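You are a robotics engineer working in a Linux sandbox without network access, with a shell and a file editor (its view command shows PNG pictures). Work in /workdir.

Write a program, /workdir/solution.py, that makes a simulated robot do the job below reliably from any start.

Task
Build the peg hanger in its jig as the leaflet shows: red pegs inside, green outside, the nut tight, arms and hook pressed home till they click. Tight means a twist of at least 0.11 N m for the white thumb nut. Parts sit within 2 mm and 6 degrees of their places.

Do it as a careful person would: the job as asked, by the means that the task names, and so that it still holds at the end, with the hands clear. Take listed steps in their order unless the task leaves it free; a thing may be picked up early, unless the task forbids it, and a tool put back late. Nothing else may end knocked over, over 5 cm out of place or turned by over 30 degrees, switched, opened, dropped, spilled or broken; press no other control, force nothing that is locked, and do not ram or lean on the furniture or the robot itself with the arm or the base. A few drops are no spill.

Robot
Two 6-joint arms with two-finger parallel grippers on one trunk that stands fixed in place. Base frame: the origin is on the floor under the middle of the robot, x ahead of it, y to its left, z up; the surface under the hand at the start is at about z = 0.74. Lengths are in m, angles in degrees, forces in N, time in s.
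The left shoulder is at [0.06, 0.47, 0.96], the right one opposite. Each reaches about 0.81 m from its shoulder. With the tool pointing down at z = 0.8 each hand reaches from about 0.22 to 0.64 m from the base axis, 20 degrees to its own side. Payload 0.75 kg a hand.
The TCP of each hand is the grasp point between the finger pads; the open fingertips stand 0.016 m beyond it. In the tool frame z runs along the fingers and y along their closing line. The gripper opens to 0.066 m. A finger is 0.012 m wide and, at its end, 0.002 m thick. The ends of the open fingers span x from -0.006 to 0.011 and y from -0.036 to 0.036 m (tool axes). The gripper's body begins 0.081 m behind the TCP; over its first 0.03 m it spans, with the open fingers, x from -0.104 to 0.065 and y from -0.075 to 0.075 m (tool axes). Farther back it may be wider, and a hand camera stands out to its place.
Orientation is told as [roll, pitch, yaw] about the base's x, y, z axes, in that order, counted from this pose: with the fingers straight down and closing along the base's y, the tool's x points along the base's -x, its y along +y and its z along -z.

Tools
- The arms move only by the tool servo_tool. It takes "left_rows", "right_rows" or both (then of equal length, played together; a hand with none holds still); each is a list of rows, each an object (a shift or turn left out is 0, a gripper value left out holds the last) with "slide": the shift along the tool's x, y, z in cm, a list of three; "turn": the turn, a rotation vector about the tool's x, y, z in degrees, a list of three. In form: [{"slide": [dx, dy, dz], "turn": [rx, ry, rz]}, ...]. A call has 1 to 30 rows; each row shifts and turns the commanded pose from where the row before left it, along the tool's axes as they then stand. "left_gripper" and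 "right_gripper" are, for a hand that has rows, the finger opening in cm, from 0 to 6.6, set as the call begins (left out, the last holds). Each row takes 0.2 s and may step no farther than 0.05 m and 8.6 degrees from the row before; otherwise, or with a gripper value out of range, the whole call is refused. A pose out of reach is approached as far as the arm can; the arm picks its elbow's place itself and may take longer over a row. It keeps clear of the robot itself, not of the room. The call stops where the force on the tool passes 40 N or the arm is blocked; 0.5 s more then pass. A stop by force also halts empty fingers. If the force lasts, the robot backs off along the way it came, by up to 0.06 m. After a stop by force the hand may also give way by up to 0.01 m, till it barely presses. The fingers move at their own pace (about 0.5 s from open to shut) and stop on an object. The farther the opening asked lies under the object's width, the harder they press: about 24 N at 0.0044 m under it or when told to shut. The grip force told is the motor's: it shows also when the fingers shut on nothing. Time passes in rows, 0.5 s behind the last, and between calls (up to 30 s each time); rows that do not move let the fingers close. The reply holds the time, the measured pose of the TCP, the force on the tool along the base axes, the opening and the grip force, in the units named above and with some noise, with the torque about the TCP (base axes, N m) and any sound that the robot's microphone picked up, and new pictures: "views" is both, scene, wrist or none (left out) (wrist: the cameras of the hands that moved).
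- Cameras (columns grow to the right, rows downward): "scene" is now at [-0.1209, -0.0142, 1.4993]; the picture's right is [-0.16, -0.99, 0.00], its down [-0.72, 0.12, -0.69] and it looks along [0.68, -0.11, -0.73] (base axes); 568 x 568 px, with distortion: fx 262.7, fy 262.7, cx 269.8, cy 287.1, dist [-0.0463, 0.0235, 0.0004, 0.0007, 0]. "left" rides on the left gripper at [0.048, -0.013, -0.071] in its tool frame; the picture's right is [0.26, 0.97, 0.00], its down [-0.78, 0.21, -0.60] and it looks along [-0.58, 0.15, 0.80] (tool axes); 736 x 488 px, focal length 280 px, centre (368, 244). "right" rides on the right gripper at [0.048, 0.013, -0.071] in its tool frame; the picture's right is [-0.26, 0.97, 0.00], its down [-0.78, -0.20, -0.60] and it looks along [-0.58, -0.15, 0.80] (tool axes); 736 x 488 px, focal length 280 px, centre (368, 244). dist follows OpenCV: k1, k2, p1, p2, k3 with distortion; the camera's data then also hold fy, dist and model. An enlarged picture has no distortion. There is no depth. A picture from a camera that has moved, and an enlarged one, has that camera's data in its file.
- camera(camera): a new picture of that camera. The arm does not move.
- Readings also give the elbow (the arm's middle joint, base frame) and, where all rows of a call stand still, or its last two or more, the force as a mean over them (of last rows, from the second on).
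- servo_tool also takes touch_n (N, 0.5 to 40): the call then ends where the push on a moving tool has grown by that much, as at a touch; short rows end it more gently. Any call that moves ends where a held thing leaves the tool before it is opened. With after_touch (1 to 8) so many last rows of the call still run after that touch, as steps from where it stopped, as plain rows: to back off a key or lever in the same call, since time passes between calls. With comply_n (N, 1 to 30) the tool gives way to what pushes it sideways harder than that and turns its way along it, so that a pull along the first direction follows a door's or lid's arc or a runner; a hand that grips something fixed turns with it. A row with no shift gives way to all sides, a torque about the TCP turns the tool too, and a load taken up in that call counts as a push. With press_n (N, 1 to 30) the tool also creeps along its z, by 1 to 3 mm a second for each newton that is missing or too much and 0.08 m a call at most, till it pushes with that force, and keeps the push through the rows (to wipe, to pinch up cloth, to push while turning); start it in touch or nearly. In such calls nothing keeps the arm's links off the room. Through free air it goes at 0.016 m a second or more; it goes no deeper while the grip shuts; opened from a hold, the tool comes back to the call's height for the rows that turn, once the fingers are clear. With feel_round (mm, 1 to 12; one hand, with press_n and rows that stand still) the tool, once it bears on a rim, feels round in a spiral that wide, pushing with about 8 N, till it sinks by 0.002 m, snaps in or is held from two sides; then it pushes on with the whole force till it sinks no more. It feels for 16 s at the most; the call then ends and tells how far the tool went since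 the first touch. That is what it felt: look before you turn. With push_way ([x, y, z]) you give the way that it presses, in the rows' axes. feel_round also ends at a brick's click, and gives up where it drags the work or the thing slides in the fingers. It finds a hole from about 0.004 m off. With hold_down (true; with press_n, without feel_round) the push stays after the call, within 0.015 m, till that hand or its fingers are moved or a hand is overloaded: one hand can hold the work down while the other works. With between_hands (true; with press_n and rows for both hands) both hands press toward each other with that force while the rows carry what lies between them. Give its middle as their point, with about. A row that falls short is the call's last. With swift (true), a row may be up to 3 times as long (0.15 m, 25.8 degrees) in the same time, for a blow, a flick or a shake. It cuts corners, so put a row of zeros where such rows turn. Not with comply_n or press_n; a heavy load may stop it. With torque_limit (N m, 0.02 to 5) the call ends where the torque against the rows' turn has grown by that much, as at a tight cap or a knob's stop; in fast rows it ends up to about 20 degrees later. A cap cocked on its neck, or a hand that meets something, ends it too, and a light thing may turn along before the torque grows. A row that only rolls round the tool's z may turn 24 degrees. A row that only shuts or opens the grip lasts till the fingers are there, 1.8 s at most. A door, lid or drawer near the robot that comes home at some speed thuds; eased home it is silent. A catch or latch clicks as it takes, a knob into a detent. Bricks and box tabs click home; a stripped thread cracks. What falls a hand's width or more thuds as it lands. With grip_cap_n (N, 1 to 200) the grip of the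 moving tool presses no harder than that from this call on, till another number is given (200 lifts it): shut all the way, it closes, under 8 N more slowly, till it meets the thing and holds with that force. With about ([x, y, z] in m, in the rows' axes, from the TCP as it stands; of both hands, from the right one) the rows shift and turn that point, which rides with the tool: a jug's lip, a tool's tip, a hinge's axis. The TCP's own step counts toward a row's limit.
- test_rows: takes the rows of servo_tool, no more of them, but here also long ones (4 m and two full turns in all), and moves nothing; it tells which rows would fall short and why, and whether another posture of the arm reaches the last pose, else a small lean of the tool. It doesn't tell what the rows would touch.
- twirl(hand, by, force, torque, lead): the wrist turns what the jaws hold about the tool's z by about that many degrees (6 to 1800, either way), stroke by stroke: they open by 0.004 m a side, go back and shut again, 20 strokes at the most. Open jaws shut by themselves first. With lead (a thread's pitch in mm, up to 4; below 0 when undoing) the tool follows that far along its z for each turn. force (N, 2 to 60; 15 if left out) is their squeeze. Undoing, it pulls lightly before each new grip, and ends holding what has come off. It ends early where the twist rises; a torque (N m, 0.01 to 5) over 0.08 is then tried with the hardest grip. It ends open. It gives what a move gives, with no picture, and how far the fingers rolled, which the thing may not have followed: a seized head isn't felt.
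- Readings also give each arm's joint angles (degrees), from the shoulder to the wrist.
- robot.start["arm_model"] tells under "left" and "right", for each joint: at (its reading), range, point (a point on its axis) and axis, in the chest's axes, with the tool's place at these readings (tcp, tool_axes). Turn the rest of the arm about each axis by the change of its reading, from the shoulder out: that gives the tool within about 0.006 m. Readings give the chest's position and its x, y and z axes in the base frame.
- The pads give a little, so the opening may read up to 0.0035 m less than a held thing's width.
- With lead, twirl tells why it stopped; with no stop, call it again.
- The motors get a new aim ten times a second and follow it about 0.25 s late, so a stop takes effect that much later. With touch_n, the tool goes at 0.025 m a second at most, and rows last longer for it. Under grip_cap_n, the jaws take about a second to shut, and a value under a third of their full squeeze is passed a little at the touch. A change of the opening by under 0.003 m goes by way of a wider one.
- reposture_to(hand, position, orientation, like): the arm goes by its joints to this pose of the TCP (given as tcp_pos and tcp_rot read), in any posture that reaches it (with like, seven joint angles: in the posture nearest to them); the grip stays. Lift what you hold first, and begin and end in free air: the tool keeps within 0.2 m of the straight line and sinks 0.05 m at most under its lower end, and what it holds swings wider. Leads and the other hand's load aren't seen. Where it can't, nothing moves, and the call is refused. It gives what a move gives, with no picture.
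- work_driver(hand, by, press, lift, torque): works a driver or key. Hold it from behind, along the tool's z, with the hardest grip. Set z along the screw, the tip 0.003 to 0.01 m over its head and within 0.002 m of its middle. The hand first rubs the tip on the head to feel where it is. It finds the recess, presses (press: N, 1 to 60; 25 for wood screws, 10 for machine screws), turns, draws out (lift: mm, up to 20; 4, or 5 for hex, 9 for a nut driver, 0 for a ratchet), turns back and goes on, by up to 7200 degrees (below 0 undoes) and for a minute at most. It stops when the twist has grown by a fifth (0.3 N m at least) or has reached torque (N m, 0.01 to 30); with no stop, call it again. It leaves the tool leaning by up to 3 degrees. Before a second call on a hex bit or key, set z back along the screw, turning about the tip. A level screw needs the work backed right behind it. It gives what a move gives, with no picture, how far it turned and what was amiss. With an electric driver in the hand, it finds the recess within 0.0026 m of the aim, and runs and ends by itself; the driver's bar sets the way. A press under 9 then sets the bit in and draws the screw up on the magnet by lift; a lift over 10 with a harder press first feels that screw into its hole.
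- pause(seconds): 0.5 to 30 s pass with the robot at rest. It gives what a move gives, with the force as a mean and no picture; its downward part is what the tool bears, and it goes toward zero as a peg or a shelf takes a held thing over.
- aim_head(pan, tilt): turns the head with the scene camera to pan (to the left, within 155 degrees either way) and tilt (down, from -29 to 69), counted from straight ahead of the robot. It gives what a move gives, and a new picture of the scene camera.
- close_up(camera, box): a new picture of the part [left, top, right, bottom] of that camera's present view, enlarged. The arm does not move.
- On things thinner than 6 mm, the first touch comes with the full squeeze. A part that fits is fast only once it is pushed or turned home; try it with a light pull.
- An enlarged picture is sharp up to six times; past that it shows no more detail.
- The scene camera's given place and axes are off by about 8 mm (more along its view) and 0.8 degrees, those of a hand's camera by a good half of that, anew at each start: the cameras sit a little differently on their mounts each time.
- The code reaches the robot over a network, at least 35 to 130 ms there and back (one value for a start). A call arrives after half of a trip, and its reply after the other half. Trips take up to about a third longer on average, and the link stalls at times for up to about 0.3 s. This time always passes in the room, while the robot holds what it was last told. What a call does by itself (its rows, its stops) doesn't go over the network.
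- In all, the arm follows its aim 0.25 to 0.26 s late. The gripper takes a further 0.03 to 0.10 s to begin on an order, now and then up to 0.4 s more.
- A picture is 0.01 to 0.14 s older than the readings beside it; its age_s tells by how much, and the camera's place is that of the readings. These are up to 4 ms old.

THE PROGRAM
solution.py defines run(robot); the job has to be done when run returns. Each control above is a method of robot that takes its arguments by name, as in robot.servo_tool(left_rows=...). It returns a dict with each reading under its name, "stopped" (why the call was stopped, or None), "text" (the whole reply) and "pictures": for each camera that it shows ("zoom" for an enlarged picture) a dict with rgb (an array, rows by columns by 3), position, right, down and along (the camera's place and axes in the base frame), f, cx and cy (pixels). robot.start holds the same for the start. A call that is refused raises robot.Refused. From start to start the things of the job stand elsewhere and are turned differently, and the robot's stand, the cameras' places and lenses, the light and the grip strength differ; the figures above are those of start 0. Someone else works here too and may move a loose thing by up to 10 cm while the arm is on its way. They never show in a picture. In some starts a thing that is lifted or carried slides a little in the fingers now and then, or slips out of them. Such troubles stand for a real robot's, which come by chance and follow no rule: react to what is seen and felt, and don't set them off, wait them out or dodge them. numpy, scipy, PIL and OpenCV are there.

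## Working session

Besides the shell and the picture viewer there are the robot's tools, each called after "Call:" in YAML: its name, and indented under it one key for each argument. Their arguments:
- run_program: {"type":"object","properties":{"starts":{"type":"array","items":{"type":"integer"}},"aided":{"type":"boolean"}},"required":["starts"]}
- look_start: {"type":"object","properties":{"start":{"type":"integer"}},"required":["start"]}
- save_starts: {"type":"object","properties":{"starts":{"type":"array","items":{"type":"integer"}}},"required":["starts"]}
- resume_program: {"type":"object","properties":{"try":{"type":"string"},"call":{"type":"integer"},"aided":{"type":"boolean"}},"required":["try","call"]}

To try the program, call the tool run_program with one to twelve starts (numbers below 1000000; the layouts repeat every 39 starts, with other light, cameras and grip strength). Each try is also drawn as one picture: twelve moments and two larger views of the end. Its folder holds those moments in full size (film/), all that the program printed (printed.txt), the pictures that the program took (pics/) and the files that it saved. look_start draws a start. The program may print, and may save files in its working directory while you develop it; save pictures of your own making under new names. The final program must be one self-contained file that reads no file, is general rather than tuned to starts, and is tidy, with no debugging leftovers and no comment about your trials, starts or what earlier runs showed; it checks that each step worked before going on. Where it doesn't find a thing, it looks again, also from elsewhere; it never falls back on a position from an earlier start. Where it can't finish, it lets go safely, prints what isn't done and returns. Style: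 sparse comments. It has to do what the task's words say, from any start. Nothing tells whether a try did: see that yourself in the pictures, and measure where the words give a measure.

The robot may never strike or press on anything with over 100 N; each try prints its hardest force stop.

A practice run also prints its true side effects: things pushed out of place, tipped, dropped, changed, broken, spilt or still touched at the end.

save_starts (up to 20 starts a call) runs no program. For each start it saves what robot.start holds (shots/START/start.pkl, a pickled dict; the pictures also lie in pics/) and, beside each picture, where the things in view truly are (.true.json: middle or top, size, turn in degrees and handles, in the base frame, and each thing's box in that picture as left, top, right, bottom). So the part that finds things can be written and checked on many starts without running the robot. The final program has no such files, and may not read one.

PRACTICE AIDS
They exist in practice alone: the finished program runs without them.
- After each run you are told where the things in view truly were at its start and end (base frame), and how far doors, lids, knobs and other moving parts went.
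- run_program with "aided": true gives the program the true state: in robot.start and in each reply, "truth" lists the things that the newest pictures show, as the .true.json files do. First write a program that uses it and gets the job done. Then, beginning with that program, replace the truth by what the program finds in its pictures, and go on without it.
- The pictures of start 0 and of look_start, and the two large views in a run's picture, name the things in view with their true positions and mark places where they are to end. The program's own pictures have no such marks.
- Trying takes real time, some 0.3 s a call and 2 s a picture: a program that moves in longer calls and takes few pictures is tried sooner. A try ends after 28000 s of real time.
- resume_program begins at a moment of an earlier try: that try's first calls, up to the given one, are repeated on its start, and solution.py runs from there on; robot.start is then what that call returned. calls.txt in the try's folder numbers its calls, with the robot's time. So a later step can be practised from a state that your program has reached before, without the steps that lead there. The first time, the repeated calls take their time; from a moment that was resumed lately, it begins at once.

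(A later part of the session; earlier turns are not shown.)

Call:
run_program:
  starts: [18,57,39,42,45,47,48,49,51,52,53,58]

```text
start 18: the program ran to its end; ended at 1375 s after 819 calls; force stops 0; side effects: none; picture: runs/022_start18/film.png
truly, at the start (base frame, m): white hanger arm middle [0.615, 0.254, 0.759], turned 1.0 degrees; red hanging peg middle [0.516, -0.381, 0.792], turned -92.0 degrees; green hanging peg middle [0.596, -0.383, 0.792], turned -92.0 degrees; white hanger arm middle [0.616, 0.194, 0.759], turned 1.0 degrees; red hanging peg middle [0.515, -0.431, 0.792], turned -92.0 degrees; green hanging peg middle [0.595, -0.433, 0.792], turned -92.0 degrees; white hanger arm middle [0.617, 0.134, 0.759], turned 1.0 degrees; red hanging peg middle [0.514, -0.481, 0.792], turned -92.0 degrees; green hanging peg middle [0.594, -0.483, 0.792], turned -92.0 degrees; white hanger arm middle [0.617, 0.074, 0.759], turned 1.0 degrees; red hanging peg middle [0.512, -0.531, 0.792], turned -92.0 degrees; green hanging peg middle [0.592, -0.533, 0.792], turned -92.0 degrees; purple cover disc middle [0.496, 0.242, 0.754], turned 91.0 degrees; white thumb nut middle [0.498, 0.162, 0.755], turned 91.0 degrees; purple swivel hook middle [0.499, 0.082, 0.795], turned -89.0 degrees; purple hanger hub middle [0.555, -0.15, 0.84], turned -90.0 degrees
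truly, at the end (base frame, m): white hanger arm middle [0.628, -0.152, 0.83], turned -1.0 degrees; red hanging peg middle [0.626, -0.152, 0.817], turned -91.0 degrees; green hanging peg middle [0.678, -0.154, 0.817], turned -92.0 degrees; white hanger arm middle [0.556, -0.076, 0.83], turned 88.0 degrees; red hanging peg middle [0.556, -0.079, 0.817], turned 89.0 degrees; green hanging peg middle [0.558, -0.027, 0.817], turned -95.0 degrees; white hanger arm middle [0.552, -0.225, 0.83], turned -91.0 degrees; red hanging peg middle [0.553, -0.223, 0.817], turned -91.0 degrees; green hanging peg middle [0.551, -0.274, 0.817], turned -90.0 degrees; white hanger arm middle [0.479, -0.148, 0.83], turned 178.0 degrees; red hanging peg middle [0.482, -0.148, 0.817], turned 88.0 degrees; green hanging peg middle [0.43, -0.146, 0.817], turned -92.0 degrees; purple cover disc middle [0.554, -0.15, 0.845], turned 167.0 degrees; white thumb nut middle [0.554, -0.151, 0.857], turned 92.0 degrees; purple swivel hook middle [0.554, -0.151, 0.913], turned -92.0 degrees; dish cloth middle [0.316, 0.494, 0.74], its own corners [[0.189, 0.624, 0.741], [0.184, 0.375, 0.741], [0.437, 0.368, 0.741], [0.441, 0.617, 0.741]], 100% lying open

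start 57: the program ran to its end; ended at 1559 s after 818 calls; force stops 0; side effects: none; picture: runs/022_start57/film.png
truly, at the start (base frame, m): white hanger arm middle [0.615, 0.254, 0.759], turned 1.0 degrees; red hanging peg middle [0.516, -0.381, 0.792], turned -92.0 degrees; green hanging peg middle [0.596, -0.383, 0.792], turned -92.0 degrees; white hanger arm middle [0.616, 0.194, 0.759], turned 1.0 degrees; red hanging peg middle [0.515, -0.431, 0.792], turned -92.0 degrees; green hanging peg middle [0.595, -0.433, 0.792], turned -92.0 degrees; white hanger arm middle [0.617, 0.134, 0.759], turned 1.0 degrees; red hanging peg middle [0.514, -0.481, 0.792], turned -92.0 degrees; green hanging peg middle [0.594, -0.483, 0.792], turned -92.0 degrees; white hanger arm middle [0.617, 0.074, 0.759], turned 1.0 degrees; red hanging peg middle [0.512, -0.531, 0.792], turned -92.0 degrees; green hanging peg middle [0.592, -0.533, 0.792], turned -92.0 degrees; purple cover disc middle [0.496, 0.242, 0.754], turned 91.0 degrees; white thumb nut middle [0.498, 0.162, 0.755], turned 91.0 degrees; purple swivel hook middle [0.499, 0.082, 0.795], turned -89.0 degrees; purple hanger hub middle [0.555, -0.15, 0.84], turned -90.0 degrees
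truly, at the end (base frame, m): white hanger arm middle [0.63, -0.15, 0.83], turned 0.0 degrees; red hanging peg middle [0.627, -0.15, 0.817], turned 90.0 degrees; green hanging peg middle [0.679, -0.15, 0.817], turned -90.0 degrees; white hanger arm middle [0.556, -0.076, 0.83], turned 90.0 degrees; red hanging peg middle [0.555, -0.078, 0.817], turned -90.0 degrees; green hanging peg middle [0.556, -0.027, 0.817], turned -91.0 degrees; white hanger arm middle [0.556, -0.225, 0.83], turned -90.0 degrees; red hanging peg middle [0.555, -0.222, 0.817], turned 91.0 degrees; green hanging peg middle [0.556, -0.274, 0.817], turned 91.0 degrees; white hanger arm middle [0.481, -0.15, 0.83], turned 180.0 degrees; red hanging peg middle [0.484, -0.149, 0.817], turned -89.0 degrees; green hanging peg middle [0.431, -0.149, 0.817], turned -91.0 degrees; purple cover disc middle [0.555, -0.151, 0.845], turned -171.0 degrees; white thumb nut middle [0.555, -0.15, 0.857], turned -28.0 degrees; purple swivel hook middle [0.343, -0.13, 0.76], turned -61.0 degrees; dish cloth middle [0.316, 0.494, 0.74], its own corners [[0.189, 0.624, 0.741], [0.184, 0.375, 0.741], [0.437, 0.368, 0.741], [0.441, 0.617, 0.741]], 100% lying open
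798 Trying again: there is no way to grip the hook.
800 Trying again: there is no way to grip the hook.
802 Trying again: there is no way to grip the hook.
804 Trying again: there is no way to grip the hook.
806 Trying again: there is no way to grip the hook.
808 Trying again: there is no way to grip the hook.
810 Trying again: there is no way to grip the hook.
812 Trying again: there is no way to grip the hook.
814 Trying again: there is no way to grip the hook.
816 Trying again: there is no way to grip the hook.
816 Stopped the hook fails again and again

start 39: the program ran to its end; ended at 1414 s after 827 calls; force stops 0; side effects: none; picture: runs/022_start39/film.png
truly, at the start (base frame, m): white hanger arm middle [0.619, 0.249, 0.759], turned -1.0 degrees; red hanging peg middle [0.511, -0.37, 0.792], turned -91.0 degrees; green hanging peg middle [0.591, -0.371, 0.792], turned -91.0 degrees; white hanger arm middle [0.618, 0.189, 0.759], turned -1.0 degrees; red hanging peg middle [0.511, -0.42, 0.792], turned -91.0 degrees; green hanging peg middle [0.591, -0.421, 0.792], turned -91.0 degrees; white hanger arm middle [0.617, 0.129, 0.759], turned -1.0 degrees; red hanging peg middle [0.51, -0.47, 0.792], turned -91.0 degrees; green hanging peg middle [0.59, -0.471, 0.792], turned -91.0 degrees; white hanger arm middle [0.616, 0.069, 0.759], turned -1.0 degrees; red hanging peg middle [0.51, -0.52, 0.792], turned -91.0 degrees; green hanging peg middle [0.59, -0.521, 0.792], turned -91.0 degrees; purple cover disc middle [0.501, 0.241, 0.754], turned 89.0 degrees; white thumb nut middle [0.499, 0.161, 0.755], turned 89.0 degrees; purple swivel hook middle [0.498, 0.081, 0.795], turned -91.0 degrees; purple hanger hub middle [0.555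, -0.15, 0.84], turned -90.0 degrees
truly, at the end (base frame, m): white hanger arm middle [0.628, -0.151, 0.83], turned 1.0 degrees; red hanging peg middle [0.625, -0.15, 0.817], turned -90.0 degrees; green hanging peg middle [0.677, -0.15, 0.817], turned -89.0 degrees; white hanger arm middle [0.552, -0.077, 0.83], turned 91.0 degrees; red hanging peg middle [0.552, -0.08, 0.817], turned 91.0 degrees; green hanging peg middle [0.551, -0.028, 0.817], turned -89.0 degrees; white hanger arm middle [0.554, -0.226, 0.83], turned -89.0 degrees; red hanging peg middle [0.555, -0.224, 0.817], turned 91.0 degrees; green hanging peg middle [0.555, -0.276, 0.817], turned -89.0 degrees; white hanger arm middle [0.478, -0.152, 0.83], turned 180.0 degrees; red hanging peg middle [0.481, -0.152, 0.817], turned 91.0 degrees; green hanging peg middle [0.429, -0.151, 0.817], turned 90.0 degrees; purple cover disc middle [0.553, -0.153, 0.845], turned -40.0 degrees; white thumb nut middle [0.553, -0.152, 0.857], turned -166.0 degrees; purple swivel hook middle [0.553, -0.152, 0.913], turned -89.0 degrees; dish cloth middle [0.316, 0.494, 0.74], its own corners [[0.189, 0.624, 0.741], [0.184, 0.375, 0.741], [0.437, 0.368, 0.741], [0.441, 0.617, 0.741]], 100% lying open

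start 42: the program ran to its end; ended at 1381 s after 828 calls; force stops 0; side effects: none; picture: runs/022_start42/film.png
truly, at the start (base frame, m): white hanger arm middle [0.614, 0.245, 0.759], turned 0.0 degrees; red hanging peg middle [0.524, -0.375, 0.792], turned -89.0 degrees; green hanging peg middle [0.604, -0.374, 0.792], turned -89.0 degrees; white hanger arm middle [0.614, 0.185, 0.759], turned 0.0 degrees; red hanging peg middle [0.525, -0.425, 0.792], turned -89.0 degrees; green hanging peg middle [0.605, -0.424, 0.792], turned -89.0 degrees; white hanger arm middle [0.614, 0.125, 0.759], turned 0.0 degrees; red hanging peg middle [0.525, -0.475, 0.792], turned -89.0 degrees; green hanging peg middle [0.605, -0.474, 0.792], turned -89.0 degrees; white hanger arm middle [0.614, 0.065, 0.759], turned 0.0 degrees; red hanging peg middle [0.526, -0.525, 0.792], turned -89.0 degrees; green hanging peg middle [0.606, -0.524, 0.792], turned -89.0 degrees; purple cover disc middle [0.495, 0.235, 0.754], turned 90.0 degrees; white thumb nut middle [0.495, 0.155, 0.755], turned 90.0 degrees; purple swivel hook middle [0.495, 0.075, 0.795], turned -90.0 degrees; purple hanger hub middle [0.555, -0.15, 0.84], turned -90.0 degrees
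truly, at the end (base frame, m): white hanger arm middle [0.63, -0.15, 0.83], turned 0.0 degrees; red hanging peg middle [0.627, -0.15, 0.817], turned 90.0 degrees; green hanging peg middle [0.679, -0.15, 0.817], turned -90.0 degrees; white hanger arm middle [0.556, -0.076, 0.83], turned 89.0 degrees; red hanging peg middle [0.556, -0.079, 0.817], turned -89.0 degrees; green hanging peg middle [0.557, -0.026, 0.817], turned -90.0 degrees; white hanger arm middle [0.555, -0.225, 0.83], turned -90.0 degrees; red hanging peg middle [0.556, -0.222, 0.817], turned -89.0 degrees; green hanging peg middle [0.555, -0.274, 0.817], turned 88.0 degrees; white hanger arm middle [0.481, -0.15, 0.83], turned -180.0 degrees; red hanging peg middle [0.484, -0.15, 0.817], turned 95.0 degrees; green hanging peg middle [0.432, -0.15, 0.817], turned 92.0 degrees; purple cover disc middle [0.555, -0.151, 0.845], turned -37.0 degrees; white thumb nut middle [0.555, -0.15, 0.857], turned -29.0 degrees; purple swivel hook middle [0.555, -0.151, 0.913], turned -91.0 degrees; dish cloth middle [0.316, 0.494, 0.74], its own corners [[0.189, 0.624, 0.741], [0.184, 0.375, 0.741], [0.437, 0.368, 0.741], [0.441, 0.617, 0.741]], 100% lying open

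start 45: the program ran to its end; ended at 1375 s after 816 calls; force stops 0; side effects: none; picture: runs/022_start45/film.png
truly, at the start (base frame, m): white hanger arm middle [0.614, 0.245, 0.759], turned 0.0 degrees; red hanging peg middle [0.526, -0.369, 0.792], turned -91.0 degrees; green hanging peg middle [0.606, -0.37, 0.792], turned -91.0 degrees; white hanger arm middle [0.614, 0.185, 0.759], turned 0.0 degrees; red hanging peg middle [0.526, -0.419, 0.792], turned -91.0 degrees; green hanging peg middle [0.606, -0.42, 0.792], turned -91.0 degrees; white hanger arm middle [0.614, 0.125, 0.759], turned 0.0 degrees; red hanging peg middle [0.525, -0.469, 0.792], turned -91.0 degrees; green hanging peg middle [0.605, -0.47, 0.792], turned -91.0 degrees; white hanger arm middle [0.614, 0.065, 0.759], turned 0.0 degrees; red hanging peg middle [0.524, -0.519, 0.792], turned -91.0 degrees; green hanging peg middle [0.604, -0.52, 0.792], turned -91.0 degrees; purple cover disc middle [0.495, 0.235, 0.754], turned 90.0 degrees; white thumb nut middle [0.495, 0.155, 0.755], turned 90.0 degrees; purple swivel hook middle [0.495, 0.075, 0.795], turned -90.0 degrees; dish cloth middle [0.316, 0.494, 0.74], its own corners [[0.189, 0.624, 0.741], [0.184, 0.375, 0.741], [0.437, 0.368, 0.741], [0.441, 0.617, 0.741]], 100% lying open
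truly, at the end (base frame, m): white hanger arm middle [0.628, -0.151, 0.83], turned 0.0 degrees; red hanging peg middle [0.625, -0.151, 0.817], turned -91.0 degrees; green hanging peg middle [0.677, -0.151, 0.817], turned -93.0 degrees; white hanger arm middle [0.553, -0.077, 0.83], turned 90.0 degrees; red hanging peg middle [0.552, -0.079, 0.817], turned -90.0 degrees; green hanging peg middle [0.552, -0.027, 0.817], turned -91.0 degrees; white hanger arm middle [0.553, -0.226, 0.83], turned -91.0 degrees; red hanging peg middle [0.553, -0.223, 0.817], turned 89.0 degrees; green hanging peg middle [0.552, -0.275, 0.817], turned -89.0 degrees; white hanger arm middle [0.479, -0.152, 0.83], turned -179.0 degrees; red hanging peg middle [0.481, -0.152, 0.817], turned -88.0 degrees; green hanging peg middle [0.43, -0.153, 0.817], turned 92.0 degrees; purple cover disc middle [0.553, -0.152, 0.845], turned -96.0 degrees; white thumb nut middle [0.553, -0.151, 0.857], turned -46.0 degrees; purple swivel hook middle [0.553, -0.152, 0.913], turned -90.0 degrees; dish cloth middle [0.316, 0.494, 0.74], its own corners [[0.189, 0.624, 0.741], [0.184, 0.375, 0.741], [0.437, 0.368, 0.741], [0.441, 0.617, 0.741]], 100% lying open

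start 47: the program ran to its end; ended at 1360 s after 834 calls; force stops 0; side effects: none; picture: runs/022_start47/film.png
truly, at the start (base frame, m): white hanger arm middle [0.616, 0.254, 0.759], turned -3.0 degrees; red hanging peg middle [0.52, -0.377, 0.792], turned -89.0 degrees; green hanging peg middle [0.6, -0.376, 0.792], turned -89.0 degrees; white hanger arm middle [0.613, 0.194, 0.759], turned -3.0 degrees; red hanging peg middle [0.521, -0.427, 0.792], turned -89.0 degrees; green hanging peg middle [0.601, -0.426, 0.792], turned -89.0 degrees; white hanger arm middle [0.61, 0.134, 0.759], turned -3.0 degrees; red hanging peg middle [0.522, -0.477, 0.792], turned -89.0 degrees; green hanging peg middle [0.602, -0.476, 0.792], turned -89.0 degrees; white hanger arm middle [0.608, 0.074, 0.759], turned -3.0 degrees; red hanging peg middle [0.524, -0.527, 0.792], turned -89.0 degrees; green hanging peg middle [0.604, -0.526, 0.792], turned -89.0 degrees; purple cover disc middle [0.497, 0.249, 0.754], turned 87.0 degrees; white thumb nut middle [0.494, 0.169, 0.755], turned 87.0 degrees; purple swivel hook middle [0.49, 0.089, 0.795], turned -93.0 degrees; peg board middle [0.572, -0.451, 0.777], turned -89.0 degrees
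truly, at the end (base frame, m): white hanger arm middle [0.629, -0.15, 0.83], turned 1.0 degrees; red hanging peg middle [0.627, -0.15, 0.817], turned -89.0 degrees; green hanging peg middle [0.679, -0.149, 0.817], turned -90.0 degrees; white hanger arm middle [0.554, -0.076, 0.83], turned 90.0 degrees; red hanging peg middle [0.554, -0.078, 0.817], turned -89.0 degrees; green hanging peg middle [0.554, -0.027, 0.817], turned -89.0 degrees; white hanger arm middle [0.555, -0.225, 0.83], turned -90.0 degrees; red hanging peg middle [0.555, -0.222, 0.817], turned 95.0 degrees; green hanging peg middle [0.555, -0.274, 0.817], turned -90.0 degrees; white hanger arm middle [0.48, -0.15, 0.83], turned 179.0 degrees; red hanging peg middle [0.483, -0.149, 0.817], turned -91.0 degrees; green hanging peg middle [0.431, -0.149, 0.817], turned -90.0 degrees; purple cover disc middle [0.555, -0.151, 0.845], turned 140.0 degrees; white thumb nut middle [0.555, -0.15, 0.857], turned -30.0 degrees; purple swivel hook middle [0.555, -0.151, 0.913], turned -90.0 degrees; dish cloth middle [0.316, 0.494, 0.74], its own corners [[0.188, 0.624, 0.741], [0.184, 0.375, 0.741], [0.437, 0.368, 0.741], [0.441, 0.618, 0.741]], 100% lying open
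620 Trying again: the red peg slipped out.

start 48: the program ran to its end; ended at 1395 s after 830 calls; force stops 0; side effects: none; picture: runs/022_start48/film.png
truly, at the start (base frame, m): white hanger arm middle [0.609, 0.245, 0.759], turned 3.0 degrees; red hanging peg middle [0.519, -0.38, 0.792], turned -86.0 degrees; green hanging peg middle [0.598, -0.374, 0.792], turned -86.0 degrees; white hanger arm middle [0.612, 0.185, 0.759], turned 3.0 degrees; red hanging peg middle [0.522, -0.43, 0.792], turned -86.0 degrees; green hanging peg middle [0.602, -0.424, 0.792], turned -86.0 degrees; white hanger arm middle [0.615, 0.125, 0.759], turned 3.0 degrees; red hanging peg middle [0.526, -0.48, 0.792], turned -86.0 degrees; green hanging peg middle [0.606, -0.474, 0.792], turned -86.0 degrees; white hanger arm middle [0.619, 0.065, 0.759], turned 3.0 degrees; red hanging peg middle [0.53, -0.53, 0.792], turned -86.0 degrees; green hanging peg middle [0.61, -0.524, 0.792], turned -86.0 degrees; purple cover disc middle [0.491, 0.229, 0.754], turned 93.0 degrees; white thumb nut middle [0.496, 0.149, 0.755], turned 93.0 degrees; purple swivel hook middle [0.5, 0.069, 0.795], turned -87.0 degrees; peg board middle [0.574, -0.451, 0.777], turned -86.0 degrees
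truly, at the end (base frame, m): white hanger arm middle [0.628, -0.15, 0.83], turned 1.0 degrees; red hanging peg middle [0.626, -0.15, 0.817], turned -90.0 degrees; green hanging peg middle [0.677, -0.149, 0.817], turned -93.0 degrees; white hanger arm middle [0.553, -0.076, 0.83], turned 90.0 degrees; red hanging peg middle [0.553, -0.079, 0.817], turned 91.0 degrees; green hanging peg middle [0.552, -0.027, 0.817], turned -89.0 degrees; white hanger arm middle [0.552, -0.225, 0.83], turned -91.0 degrees; red hanging peg middle [0.553, -0.223, 0.817], turned 88.0 degrees; green hanging peg middle [0.551, -0.275, 0.817], turned 88.0 degrees; white hanger arm middle [0.479, -0.152, 0.83], turned -179.0 degrees; red hanging peg middle [0.482, -0.152, 0.817], turned -88.0 degrees; green hanging peg middle [0.43, -0.152, 0.817], turned 89.0 degrees; purple cover disc middle [0.553, -0.151, 0.845], turned -49.0 degrees; white thumb nut middle [0.553, -0.151, 0.857], turned 151.0 degrees; purple swivel hook middle [0.553, -0.151, 0.913], turned -90.0 degrees; dish cloth middle [0.316, 0.494, 0.74], its own corners [[0.189, 0.624, 0.741], [0.184, 0.375, 0.741], [0.437, 0.368, 0.741], [0.441, 0.617, 0.741]], 100% lying open

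start 49: the program ran to its end; ended at 1361 s after 807 calls; force stops 0; side effects: none; picture: runs/022_start49/film.png
truly, at the start (base frame, m): white hanger arm middle [0.621, 0.273, 0.759], turned 0.0 degrees; red hanging peg middle [0.519, -0.387, 0.792], turned -89.0 degrees; green hanging peg middle [0.599, -0.386, 0.792], turned -89.0 degrees; white hanger arm middle [0.621, 0.213, 0.759], turned 0.0 degrees; red hanging peg middle [0.519, -0.437, 0.792], turned -89.0 degrees; green hanging peg middle [0.599, -0.436, 0.792], turned -89.0 degrees; white hanger arm middle [0.621, 0.153, 0.759], turned 0.0 degrees; red hanging peg middle [0.52, -0.487, 0.792], turned -89.0 degrees; green hanging peg middle [0.6, -0.486, 0.792], turned -89.0 degrees; white hanger arm middle [0.621, 0.093, 0.759], turned 0.0 degrees; red hanging peg middle [0.521, -0.537, 0.792], turned -89.0 degrees; green hanging peg middle [0.601, -0.536, 0.792], turned -89.0 degrees; purple cover disc middle [0.503, 0.263, 0.754], turned 90.0 degrees; white thumb nut middle [0.503, 0.183, 0.755], turned 90.0 degrees; purple swivel hook middle [0.503, 0.103, 0.795], turned -90.0 degrees; peg board middle [0.57, -0.461, 0.777], turned -89.0 degrees
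truly, at the end (base frame, m): white hanger arm middle [0.629, -0.15, 0.83], turned 0.0 degrees; red hanging peg middle [0.626, -0.15, 0.817], turned -89.0 degrees; green hanging peg middle [0.679, -0.15, 0.817], turned -90.0 degrees; white hanger arm middle [0.555, -0.076, 0.83], turned 90.0 degrees; red hanging peg middle [0.555, -0.079, 0.817], turned -90.0 degrees; green hanging peg middle [0.555, -0.027, 0.817], turned -90.0 degrees; white hanger arm middle [0.554, -0.225, 0.83], turned -90.0 degrees; red hanging peg middle [0.554, -0.222, 0.817], turned 90.0 degrees; green hanging peg middle [0.554, -0.274, 0.817], turned 90.0 degrees; white hanger arm middle [0.48, -0.15, 0.83], turned 180.0 degrees; red hanging peg middle [0.483, -0.15, 0.817], turned -89.0 degrees; green hanging peg middle [0.43, -0.15, 0.817], turned -90.0 degrees; purple cover disc middle [0.554, -0.151, 0.845], turned -65.0 degrees; white thumb nut middle [0.554, -0.151, 0.857], turned 95.0 degrees; purple swivel hook middle [0.554, -0.151, 0.913], turned -87.0 degrees; dish cloth middle [0.316, 0.494, 0.74], its own corners [[0.189, 0.624, 0.741], [0.184, 0.375, 0.741], [0.437, 0.368, 0.741], [0.441, 0.617, 0.741]], 100% lying open

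start 51: the program ran to its end; ended at 1477 s after 862 calls; force stops 0; side effects: none; picture: runs/022_start51/film.png
truly, at the start (base frame, m): white hanger arm middle [0.614, 0.245, 0.759], turned 0.0 degrees; red hanging peg middle [0.508, -0.383, 0.792], turned -90.0 degrees; green hanging peg middle [0.588, -0.384, 0.792], turned -90.0 degrees; white hanger arm middle [0.614, 0.185, 0.759], turned 0.0 degrees; red hanging peg middle [0.508, -0.433, 0.792], turned -90.0 degrees; green hanging peg middle [0.588, -0.434, 0.792], turned -90.0 degrees; white hanger arm middle [0.614, 0.125, 0.759], turned 0.0 degrees; red hanging peg middle [0.507, -0.483, 0.792], turned -90.0 degrees; green hanging peg middle [0.587, -0.484, 0.792], turned -90.0 degrees; white hanger arm middle [0.614, 0.065, 0.759], turned 0.0 degrees; red hanging peg middle [0.507, -0.533, 0.792], turned -90.0 degrees; green hanging peg middle [0.587, -0.534, 0.792], turned -90.0 degrees; purple cover disc middle [0.495, 0.235, 0.754], turned 90.0 degrees; white thumb nut middle [0.495, 0.155, 0.755], turned 90.0 degrees; purple swivel hook middle [0.495, 0.075, 0.795], turned -90.0 degrees; arm board middle [0.575, 0.155, 0.75], turned -90.0 degrees
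truly, at the end (base frame, m): white hanger arm middle [0.629, -0.152, 0.83], turned -1.0 degrees; red hanging peg middle [0.627, -0.151, 0.817], turned -91.0 degrees; green hanging peg middle [0.679, -0.152, 0.817], turned -91.0 degrees; white hanger arm middle [0.556, -0.076, 0.83], turned 89.0 degrees; red hanging peg middle [0.556, -0.079, 0.817], turned -90.0 degrees; green hanging peg middle [0.558, -0.027, 0.817], turned -89.0 degrees; white hanger arm middle [0.553, -0.225, 0.83], turned -91.0 degrees; red hanging peg middle [0.554, -0.223, 0.817], turned -91.0 degrees; green hanging peg middle [0.552, -0.275, 0.817], turned 90.0 degrees; white hanger arm middle [0.48, -0.149, 0.83], turned 179.0 degrees; red hanging peg middle [0.482, -0.149, 0.817], turned -91.0 degrees; green hanging peg middle [0.431, -0.148, 0.817], turned 89.0 degrees; purple cover disc middle [0.555, -0.152, 0.845], turned 152.0 degrees; white thumb nut middle [0.555, -0.151, 0.857], turned 138.0 degrees; purple swivel hook middle [0.555, -0.151, 0.913], turned -92.0 degrees; dish cloth middle [0.316, 0.494, 0.74], its own corners [[0.189, 0.624, 0.741], [0.184, 0.375, 0.741], [0.437, 0.368, 0.741], [0.441, 0.617, 0.741]], 100% lying open

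start 52: the program ran to its end; ended at 1389 s after 842 calls; force stops 0; side effects: none; picture: runs/022_start52/film.png
truly, at the start (base frame, m): white hanger arm middle [0.608, 0.251, 0.759], turned 3.0 degrees; red hanging peg middle [0.517, -0.382, 0.792], turned -82.0 degrees; green hanging peg middle [0.596, -0.371, 0.792], turned -82.0 degrees; white hanger arm middle [0.611, 0.191, 0.759], turned 3.0 degrees; red hanging peg middle [0.523, -0.431, 0.792], turned -82.0 degrees; green hanging peg middle [0.603, -0.421, 0.792], turned -82.0 degrees; white hanger arm middle [0.614, 0.131, 0.759], turned 3.0 degrees; red hanging peg middle [0.53, -0.481, 0.792], turned -82.0 degrees; green hanging peg middle [0.609, -0.47, 0.792], turned -82.0 degrees; white hanger arm middle [0.617, 0.071, 0.759], turned 3.0 degrees; red hanging peg middle [0.536, -0.53, 0.792], turned -82.0 degrees; green hanging peg middle [0.616, -0.52, 0.792], turned -82.0 degrees; purple cover disc middle [0.49, 0.235, 0.754], turned 93.0 degrees; white thumb nut middle [0.494, 0.155, 0.755], turned 93.0 degrees; purple swivel hook middle [0.498, 0.075, 0.795], turned -87.0 degrees; peg board middle [0.576, -0.449, 0.777], turned -82.0 degrees
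truly, at the end (base frame, m): white hanger arm middle [0.63, -0.152, 0.83], turned -1.0 degrees; red hanging peg middle [0.627, -0.152, 0.817], turned -91.0 degrees; green hanging peg middle [0.679, -0.153, 0.817], turned -91.0 degrees; white hanger arm middle [0.557, -0.075, 0.83], turned 88.0 degrees; red hanging peg middle [0.557, -0.078, 0.817], turned 89.0 degrees; green hanging peg middle [0.558, -0.026, 0.817], turned -91.0 degrees; white hanger arm middle [0.554, -0.224, 0.83], turned -91.0 degrees; red hanging peg middle [0.554, -0.221, 0.817], turned 89.0 degrees; green hanging peg middle [0.553, -0.273, 0.817], turned -91.0 degrees; white hanger arm middle [0.481, -0.147, 0.83], turned 178.0 degrees; red hanging peg middle [0.483, -0.147, 0.817], turned 88.0 degrees; green hanging peg middle [0.431, -0.146, 0.817], turned -92.0 degrees; purple cover disc middle [0.554, -0.149, 0.845], turned -23.0 degrees; white thumb nut middle [0.555, -0.15, 0.857], turned 115.0 degrees; purple swivel hook middle [0.555, -0.15, 0.913], turned -91.0 degrees; dish cloth middle [0.316, 0.494, 0.74], its own corners [[0.188, 0.624, 0.741], [0.184, 0.375, 0.741], [0.437, 0.368, 0.741], [0.441, 0.618, 0.741]], 100% lying open
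365 Trying again: the thumb nut is not where it was.

start 53: the program ran to its end; ended at 1364 s after 827 calls; force stops 0; side effects: none; picture: runs/022_start53/film.png
truly, at the start (base frame, m): white hanger arm middle [0.609, 0.252, 0.759], turned 3.0 degrees; red hanging peg middle [0.517, -0.382, 0.792], turned -83.0 degrees; green hanging peg middle [0.596, -0.372, 0.792], turned -83.0 degrees; white hanger arm middle [0.612, 0.192, 0.759], turned 3.0 degrees; red hanging peg middle [0.523, -0.432, 0.792], turned -83.0 degrees; green hanging peg middle [0.603, -0.421, 0.792], turned -83.0 degrees; white hanger arm middle [0.615, 0.133, 0.759], turned 3.0 degrees; red hanging peg middle [0.53, -0.481, 0.792], turned -83.0 degrees; green hanging peg middle [0.609, -0.471, 0.792], turned -83.0 degrees; white hanger arm middle [0.618, 0.073, 0.759], turned 3.0 degrees; red hanging peg middle [0.536, -0.531, 0.792], turned -83.0 degrees; green hanging peg middle [0.615, -0.521, 0.792], turned -83.0 degrees; purple cover disc middle [0.491, 0.236, 0.754], turned 93.0 degrees; white thumb nut middle [0.495, 0.157, 0.755], turned 93.0 degrees; purple swivel hook middle [0.499, 0.076, 0.795], turned -87.0 degrees; peg board middle [0.576, -0.45, 0.777], turned -83.0 degrees
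truly, at the end (base frame, m): white hanger arm middle [0.626, -0.153, 0.83], turned -1.0 degrees; red hanging peg middle [0.623, -0.153, 0.817], turned 89.0 degrees; green hanging peg middle [0.676, -0.154, 0.817], turned -93.0 degrees; white hanger arm middle [0.553, -0.077, 0.83], turned 89.0 degrees; red hanging peg middle [0.553, -0.08, 0.817], turned 90.0 degrees; green hanging peg middle [0.553, -0.028, 0.817], turned -91.0 degrees; white hanger arm middle [0.551, -0.226, 0.83], turned -91.0 degrees; red hanging peg middle [0.551, -0.224, 0.817], turned 91.0 degrees; green hanging peg middle [0.55, -0.276, 0.817], turned 90.0 degrees; white hanger arm middle [0.477, -0.151, 0.83], turned 179.0 degrees; red hanging peg middle [0.48, -0.15, 0.817], turned -90.0 degrees; green hanging peg middle [0.427, -0.15, 0.817], turned -90.0 degrees; purple cover disc middle [0.552, -0.152, 0.845], turned 123.0 degrees; white thumb nut middle [0.552, -0.152, 0.857], turned 64.0 degrees; purple swivel hook middle [0.552, -0.152, 0.913], turned -91.0 degrees; dish cloth middle [0.316, 0.494, 0.74], its own corners [[0.189, 0.624, 0.741], [0.184, 0.375, 0.741], [0.437, 0.368, 0.741], [0.441, 0.617, 0.741]], 100% lying open

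start 58: the program ran to its end; ended at 1450 s after 861 calls; force stops 0; side effects: none; picture: runs/022_start58/film.png
truly, at the start (base frame, m): white hanger arm middle [0.609, 0.252, 0.759], turned 4.0 degrees; red hanging peg middle [0.518, -0.372, 0.792], turned -90.0 degrees; green hanging peg middle [0.598, -0.371, 0.792], turned -90.0 degrees; white hanger arm middle [0.613, 0.192, 0.759], turned 4.0 degrees; red hanging peg middle [0.518, -0.422, 0.792], turned -90.0 degrees; green hanging peg middle [0.598, -0.421, 0.792], turned -90.0 degrees; white hanger arm middle [0.617, 0.132, 0.759], turned 4.0 degrees; red hanging peg middle [0.518, -0.472, 0.792], turned -90.0 degrees; green hanging peg middle [0.598, -0.471, 0.792], turned -90.0 degrees; white hanger arm middle [0.621, 0.073, 0.759], turned 4.0 degrees; red hanging peg middle [0.519, -0.522, 0.792], turned -90.0 degrees; green hanging peg middle [0.599, -0.521, 0.792], turned -90.0 degrees; purple cover disc middle [0.491, 0.234, 0.754], turned 94.0 degrees; white thumb nut middle [0.497, 0.154, 0.755], turned 94.0 degrees; purple swivel hook middle [0.502, 0.074, 0.795], turned -86.0 degrees; arm board middle [0.576, 0.16, 0.75], turned -86.0 degrees
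truly, at the end (base frame, m): white hanger arm middle [0.628, -0.152, 0.83], turned -1.0 degrees; red hanging peg middle [0.626, -0.152, 0.817], turned -92.0 degrees; green hanging peg middle [0.677, -0.153, 0.817], turned -90.0 degrees; white hanger arm middle [0.556, -0.077, 0.83], turned 88.0 degrees; red hanging peg middle [0.556, -0.079, 0.817], turned 91.0 degrees; green hanging peg middle [0.557, -0.027, 0.817], turned -91.0 degrees; white hanger arm middle [0.552, -0.226, 0.83], turned -92.0 degrees; red hanging peg middle [0.552, -0.223, 0.817], turned -92.0 degrees; green hanging peg middle [0.55, -0.275, 0.817], turned -92.0 degrees; white hanger arm middle [0.479, -0.149, 0.83], turned 179.0 degrees; red hanging peg middle [0.482, -0.149, 0.817], turned 89.0 degrees; green hanging peg middle [0.429, -0.148, 0.817], turned 89.0 degrees; purple cover disc middle [0.554, -0.151, 0.845], turned 157.0 degrees; white thumb nut middle [0.554, -0.151, 0.857], turned -165.0 degrees; purple swivel hook middle [0.554, -0.151, 0.913], turned -91.0 degrees; dish cloth middle [0.316, 0.494, 0.74], its own corners [[0.189, 0.624, 0.741], [0.184, 0.375, 0.741], [0.437, 0.368, 0.741], [0.441, 0.617, 0.741]], 100% lying open
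```

```bash
cd /workdir; cp -r dev tmp/dev_022; grep -n "hook" runs/022_start57/trace.txt | cut -c1-190 | awk -F: '{print}' | head -70
```

```text
29:  26    see scene hook 0.98 [-0.  -0.1 -1.4] mm [-0.4  0.3 -0.4] deg 
52:  39    see left hook None [0. 0. 0.] mm [0. 0. 0.] deg 
69:  46 >> FIND hook
70:  47    see scene hook 0.97 [ 0.  0. -0.] mm [-0.  0.  0.] deg 
71:  47 PLAN hook Carry 2.1 left at [505.   87.4 749.1] w 19 pick lean 16 yaw -90 goal [330.  -90.  740.1] yaw -60 lean 16
72:  47 >> PICK hook 
74:  48 >> SEIZE hook left   
75:  49    see left hook 0.97 [ 3.   2.3 -0.2] mm [-0.3 -0.2  0.3] deg 
77:  51    see left hook 0.92 [ 0.4 -0.2  0.2] mm [-0.  0. -0.] deg 
83:  56    see left hook 0.86 [ 0.2 -1.5  0.7] mm [ 0.8  0.1 -0.4] deg 
86:  58    see left hook 0.75 [ 0.  -0.3  0.6] mm [ 0.4 -0.1  0.1] deg TRIED [0.75, 0.73, 0.69]
95:  64 >> FIND hook
96:  65    see scene hook 0.09 [0. 0. 0.] mm [0. 0. 0.] deg TRIED [0.09, 0.1, 0.11]
116:  68 >> VOUCH hook
117:  69    see scene hook 0.12 [0. 0. 0.] mm [0. 0. 0.] deg TRIED [0.12, 0.11, 0.38]
118:  69 >> VOUCH hook
119:  70    see scene hook 0.07 [0. 0. 0.] mm [0. 0. 0.] deg TRIED [0.07, 0.14, 0.09]
120:  70 >> VOUCH hook
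121:  71    see scene hook 0.06 [0. 0. 0.] mm [0. 0. 0.] deg TRIED [0.06, 0.11, 0.11]
122:  71 >> HUNT hook 
123:  72 SPOT hook None 0.53 [ 326.4 -137.2  785.8] up [ 0.3  0.6 10. ] [0.49, 0.34, 0.49, 0.53, 0.3, 0.4, 0.36, 0.53, 0.44, 0.37, 0.14] 1.2
124:  76 SPOT hook None 0.52 [ 326.5 -135.6  785.7] up [-0.1 -0.6 10. ] [0.46, 0.42, 0.52, 0.41, 0.22, 0.29, 0.16, None, None, 0.43, 0.37, 0.21, 0.45, 0.42, 0.09, 0.2, 0.15, 0.44, 0.28, None
125:  76 SPOT hook None 0.52 [ 347.  -125.3  756.7] up [ 5.3 -8.4 -0.8] [0.49, 0.24, 0.49, 0.32, 0.49, 0.52, 0.3, 0.57, 0.35, 0.45, 0.18, 0.22, 0.49, 0.49, 0.22, 0.09, 0.14, 0.12] 1.2
126:  76 SPOT hook None 0.84 [ 349.8 -128.8  748.4] up [  0.3 -10.   -0.4] [0.61, 0.27, 0.84, 0.35, None, 0.3, None, None, None, 0.3, 0.1, 0.19, None] 0.6
128:  78 SPOT hook right 0.84 [ 350.5 -120.8  747.4] up [ 2.8 -9.2 -2.6] [0.65, 0.84, 0.54, 0.43, 0.1, 0.14, 0.57, 0.63, 0.52, 0.12, 0.2] 2.2
129:  79    see right hook 0.75 [-0.2 -0.3 -1.5] mm [4.1 5.7 1.9] deg TRIED [0.75, 0.76, 0.76]
131:  81    see scene hook 0.7 [-0.8 -1.1  0.7] mm [ 0.9  0.4 -1. ] deg TRIED [0.7, 0.7, 0.72]
162: 104 >> FIND hook
163: 105    see scene hook 0.72 [ 0.  -0.   0.1] mm [-0.   0.5 -0.3] deg TRIED [0.72, 0.67, 0.83]
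220: 138 >> FIND hook
222: 140    see scene hook 0.68 [-0.  0.  0.] mm [-0.1  0.4 -0.3] deg TRIED [0.68, 0.71, 0.72]
250: 162 >> FIND hook
251: 163    see scene hook 0.68 [ 0. -0.  0.] mm [-0.2  0.2 -0.2] deg TRIED [0.68, 0.73, 0.79]
309: 191 >> FIND hook
311: 193    see scene hook 0.68 [ 0.  -0.   0.1] mm [-0.1  0.1 -0.1] deg TRIED [0.68, 0.72, 0.74]
335: 210 >> FIND hook
336: 211    see scene hook 0.69 [-0.  -0.  -0.1] mm [-0.1  0.1 -0.1] deg TRIED [0.69, 0.6, 0.81]
398: 242 >> FIND hook
400: 244    see scene hook 0.69 [-0.  0.  0.] mm [-0.1  0.2 -0.1] deg TRIED [0.69, 0.66, 0.77]
425: 262 >> FIND hook
426: 263    see scene hook 0.67 [-0.  -0.  -0.1] mm [-0.1  0.2 -0.1] deg TRIED [0.67, 0.68, 0.77]
499: 297 >> FIND hook
501: 299    see scene hook 0.67 [-0. -0.  0.] mm [-0.1  0.1 -0.1] deg TRIED [0.67, 0.68, 0.72]
527: 317 >> FIND hook
528: 318    see scene hook 0.68 [-0.   0.   0.1] mm [-0.1  0.1 -0.1] deg TRIED [0.68, 0.65, 0.72]
590: 357 >> FIND hook
592: 359    see scene hook 0.69 [-0. -0.  0.] mm [-0.1  0.1 -0.1] deg TRIED [0.69, 0.69, 0.81]
617: 376 >> FIND hook
618: 377    see scene hook 0.69 [-0. -0.  0.] mm [-0.1  0.1 -0.1] deg TRIED [0.69, 0.69, 0.77]
854: 530 >> FIND hook
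856: 532    see scene hook 0.66 [-0. -0.  0.] mm [-0.1  0.1 -0.1] deg TRIED [0.66, 0.66, 0.76]
913: 564 >> FIND hook
915: 566    see scene hook 0.68 [-0.  0.  0.] mm [-0.1  0.1 -0.1] deg TRIED [0.68, 0.69, 0.71]
971: 596 >> FIND hook
973: 598    see scene hook 0.67 [-0.  -0.  -0.1] mm [-0.1  0.1 -0.1] deg TRIED [0.67, 0.67, 0.73]
1032: 630 >> FIND hook
1034: 632    see scene hook 0.8 [-0.3 -0.2  0.3] mm [-4.5  5.9 -4.1] deg TRIED [0.66, 0.64, 0.8]
1090: 662 >> FIND hook
1092: 664    see scene hook 0.79 [-0.   0.   0.4] mm [ 0.2 -0.1  0.1] deg TRIED [0.79, 0.79, 0.84]
1147: 693 >> FIND hook
1149: 695    see scene hook 0.79 [-0.   0.   0.3] mm [0.1 0.1 0. ] deg TRIED [0.79, 0.84, 0.76]
1206: 726 >> FIND hook
1208: 728    see scene hook 0.78 [-0.   0.   0.3] mm [ 0. -0.  0.] deg TRIED [0.78, 0.81, 0.78]
1269: 765 >> FIND hook
1271: 767    see scene hook 0.81 [-0.   0.   0.3] mm [ 0. -0.  0.] deg 
1325: 796 >> FIT hook 
1326: 796 >> FIND hook
1328: 798    see scene hook 0.78 [-0.   0.   0.1] mm [ 0. -0. -0.] deg TRIED [0.78, 0.78, 0.75]
1329: 798 PRINT Trying again: there is no way to grip the hook.
1350: 799 >> FIT hook 
```

```bash
cd /workdir; for d in runs/022_start*; do echo -n "${d##*_} "; grep ROLL $d/trace.txt | awk '$3==12{printf "%s/%s ",$5,$7} $3==200{r=$7; t=$5; w=$(NF-1); if(r>m)m=r} END{print " | final turn",t,"maxrise",m,"twist",w}'; done
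```

```text
start18 279/-0.9 280/-2.6 280/-2.9 280/-2.4 279/-1.0 280/-2.8 279/-0.2 200/-1.2  | final turn 63 maxrise 0.1 twist 0.28
start39 280/-1.5 280/-1.0 201/-0.2 280/-3.7 280/-2.9 134/1.4 279/-0.8 279/-3.1 164/-3.4  | final turn 43 maxrise 0.2 twist 0.41
start42 280/-1.1 280/0.4 280/0.1 280/1.8 279/1.0 279/0.8 279/1.4 231/2.0  | final turn 63 maxrise 0.7 twist 0.35
start45 280/-3.0 280/-2.2 279/-3.2 279/-1.3 280/-1.2 279/-1.5 279/0.1 177/-0.2  | final turn 86 maxrise  twist 0.41
start47 280/-2.1 279/-1.3 280/0.5 279/-2.3 280/1.7 280/3.4 279/4.6 213/-0.2  | final turn 67 maxrise 2.6 twist 0.34
start48 280/-2.3 279/-0.1 279/-2.7 279/-2.6 279/-3.7 279/-2.7 279/-2.1 210/-2.0  | final turn 82 maxrise 0.3 twist 0.34
start49 280/0.7 280/-2.6 280/-0.5 279/-1.9 280/1.1 279/-3.4 279/1.8 212/-1.8  | final turn 47 maxrise 0.7 twist 0.31
start51 280/-3.0 280/-1.5 280/0.0 279/-0.5 279/1.6 279/0.3 280/2.0 205/-0.6  | final turn 55 maxrise 0.6 twist 0.36
start52 280/-2.7 280/0.4 280/-2.8 279/0.5 280/1.8 279/-4.2 279/3.2 263/0.5  | final turn 19 maxrise 0.1 twist 0.32
start53 279/1.8 279/-3.4 279/0.6 279/0.3 280/-4.6 279/-2.3 279/2.6 212/-2.2  | final turn 74 maxrise 1.4 twist 0.34
start57 280/-1.5 280/-3.2 279/-2.0 279/-0.8 279/-3.2 279/-1.7 279/-1.8 231/-3.0  | final turn 67 maxrise 0.8 twist 0.33
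start58 280/-2.5 280/-4.6 279/-4.4 280/-3.0 279/-4.3 280/-3.6 280/-3.6 248/1.9  | final turn 71 maxrise  twist 0.38
```

```bash
cd /workdir; sed -n 71,95p runs/022_start57/trace.txt | cut -c1-170; cd dev; python3 view.py 022/57 3 0.6 56 58 65r 78r 79 81
```

```text
  47 PLAN hook Carry 2.1 left at [505.   87.4 749.1] w 19 pick lean 16 yaw -90 goal [330.  -90.  740.1] yaw -60 lean 16
  47 >> PICK hook 
  48 left move  at [503.1  88.  822.5] err [-2.   0.7  0.8] mm [ 0.   0.3 -0.5] deg w 65.8 F [-6.5  4.3  0.5] Tz -0.04 
  48 >> SEIZE hook left   
  49    see left hook 0.97 [ 3.   2.3 -0.2] mm [-0.3 -0.2  0.3] deg 
  50 left move  at [505.6  85.8 791.3] err [1.2 1.3 0. ] mm [-0.  -0.1  0.2] deg w 32.8 F [-3.7  2.   1.6] Tz -0.04 
  51    see left hook 0.92 [ 0.4 -0.2  0.2] mm [-0.  0. -0.] deg 
  52 left move  at [505.6  85.5 771.4] err [1.1 1.2 0.3] mm [-0.1 -0.1  0.2] deg w 32.8 F [ 0.5 -0.5  1.8] Tz -0.02 
  53 left trim  at [504.4  84.5 769.9]  w 32.8 F [-1.  -0.5  2.3] Tz -0.01 asked [-1.2 -1.1 -0.3]
  53 left settle True at [504.4  84.5 769.9] err [-0.   0.1 -1.2] mm [-0.5  0.1 -0.1] deg w 32.8 F [-1.  -0.5  2.3] Tz -0.01 
  54 left grip  at [504.4  84.5 769.5]  w 18.2 F [ 2.1 -1.3  3.8] Tz -0.03 
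  55 left move  at [501.4  86.6 789.6] err [-3.1  2.1 -5. ] mm [0.5 1.  0.2] deg w 18.2 F [ 1.3 -0.7 -2. ] Tz 0.01 
  56    see left hook 0.86 [ 0.2 -1.5  0.7] mm [ 0.8  0.1 -0.4] deg 
  56 >> LAY left 
  57 left move  at [331.1 -90.1 788.8] err [ 1.2 -0.1  1.2] mm [ 0.1 -0.   0. ] deg w 18.2 F [-0.6  0.3  1.9] Tz 0.01 
  58    see left hook 0.75 [ 0.  -0.3  0.6] mm [ 0.4 -0.1  0.1] deg TRIED [0.75, 0.73, 0.69]
  59 left move  at [332.  -89.1 768.6] err [2.5 0.6 0.4] mm [-0.3 -0.3  0.2] deg w 18.2 F [ 0.3 -1.   2.2] Tz 0.04 
  59 left settle True at [332.  -89.1 768.6] err [2.6 0.5 1.4] mm [-0.3 -0.3  0.2] deg w 18.2 F [ 0.3 -1.   2.2] Tz 0.04 
  60 left move  at [331.6 -89.7 764.6] err [2.1 0.  3.5] mm [-0.5 -0.1  0.3] deg w 18.2 F [-2.3  3.6  1.8] Tz 0.00 
  61 left grip  at [331.9 -90.4 764.5]  w 29.3 F [-0.9  1.1  1.6] Tz -0.03 
  62 left move  at [331.4 -90.1 851.8] err [-0.5  0.4 -2.7] mm [ 0.5 -0.  -0. ] deg w 29.3 F [-0.3  0.6 -2.3] Tz -0.02 
  64 left move  at [ 337.8  498.9 1010.3] err [-2.2  0.8  0.4] mm [-0.1 -0.3  0.1] deg w 29.3 F [4.  0.1 0.9] Tz -0.05 
  64 CKPT c0064
  64 >> FIT arm 
  64 >> FIND hook
```

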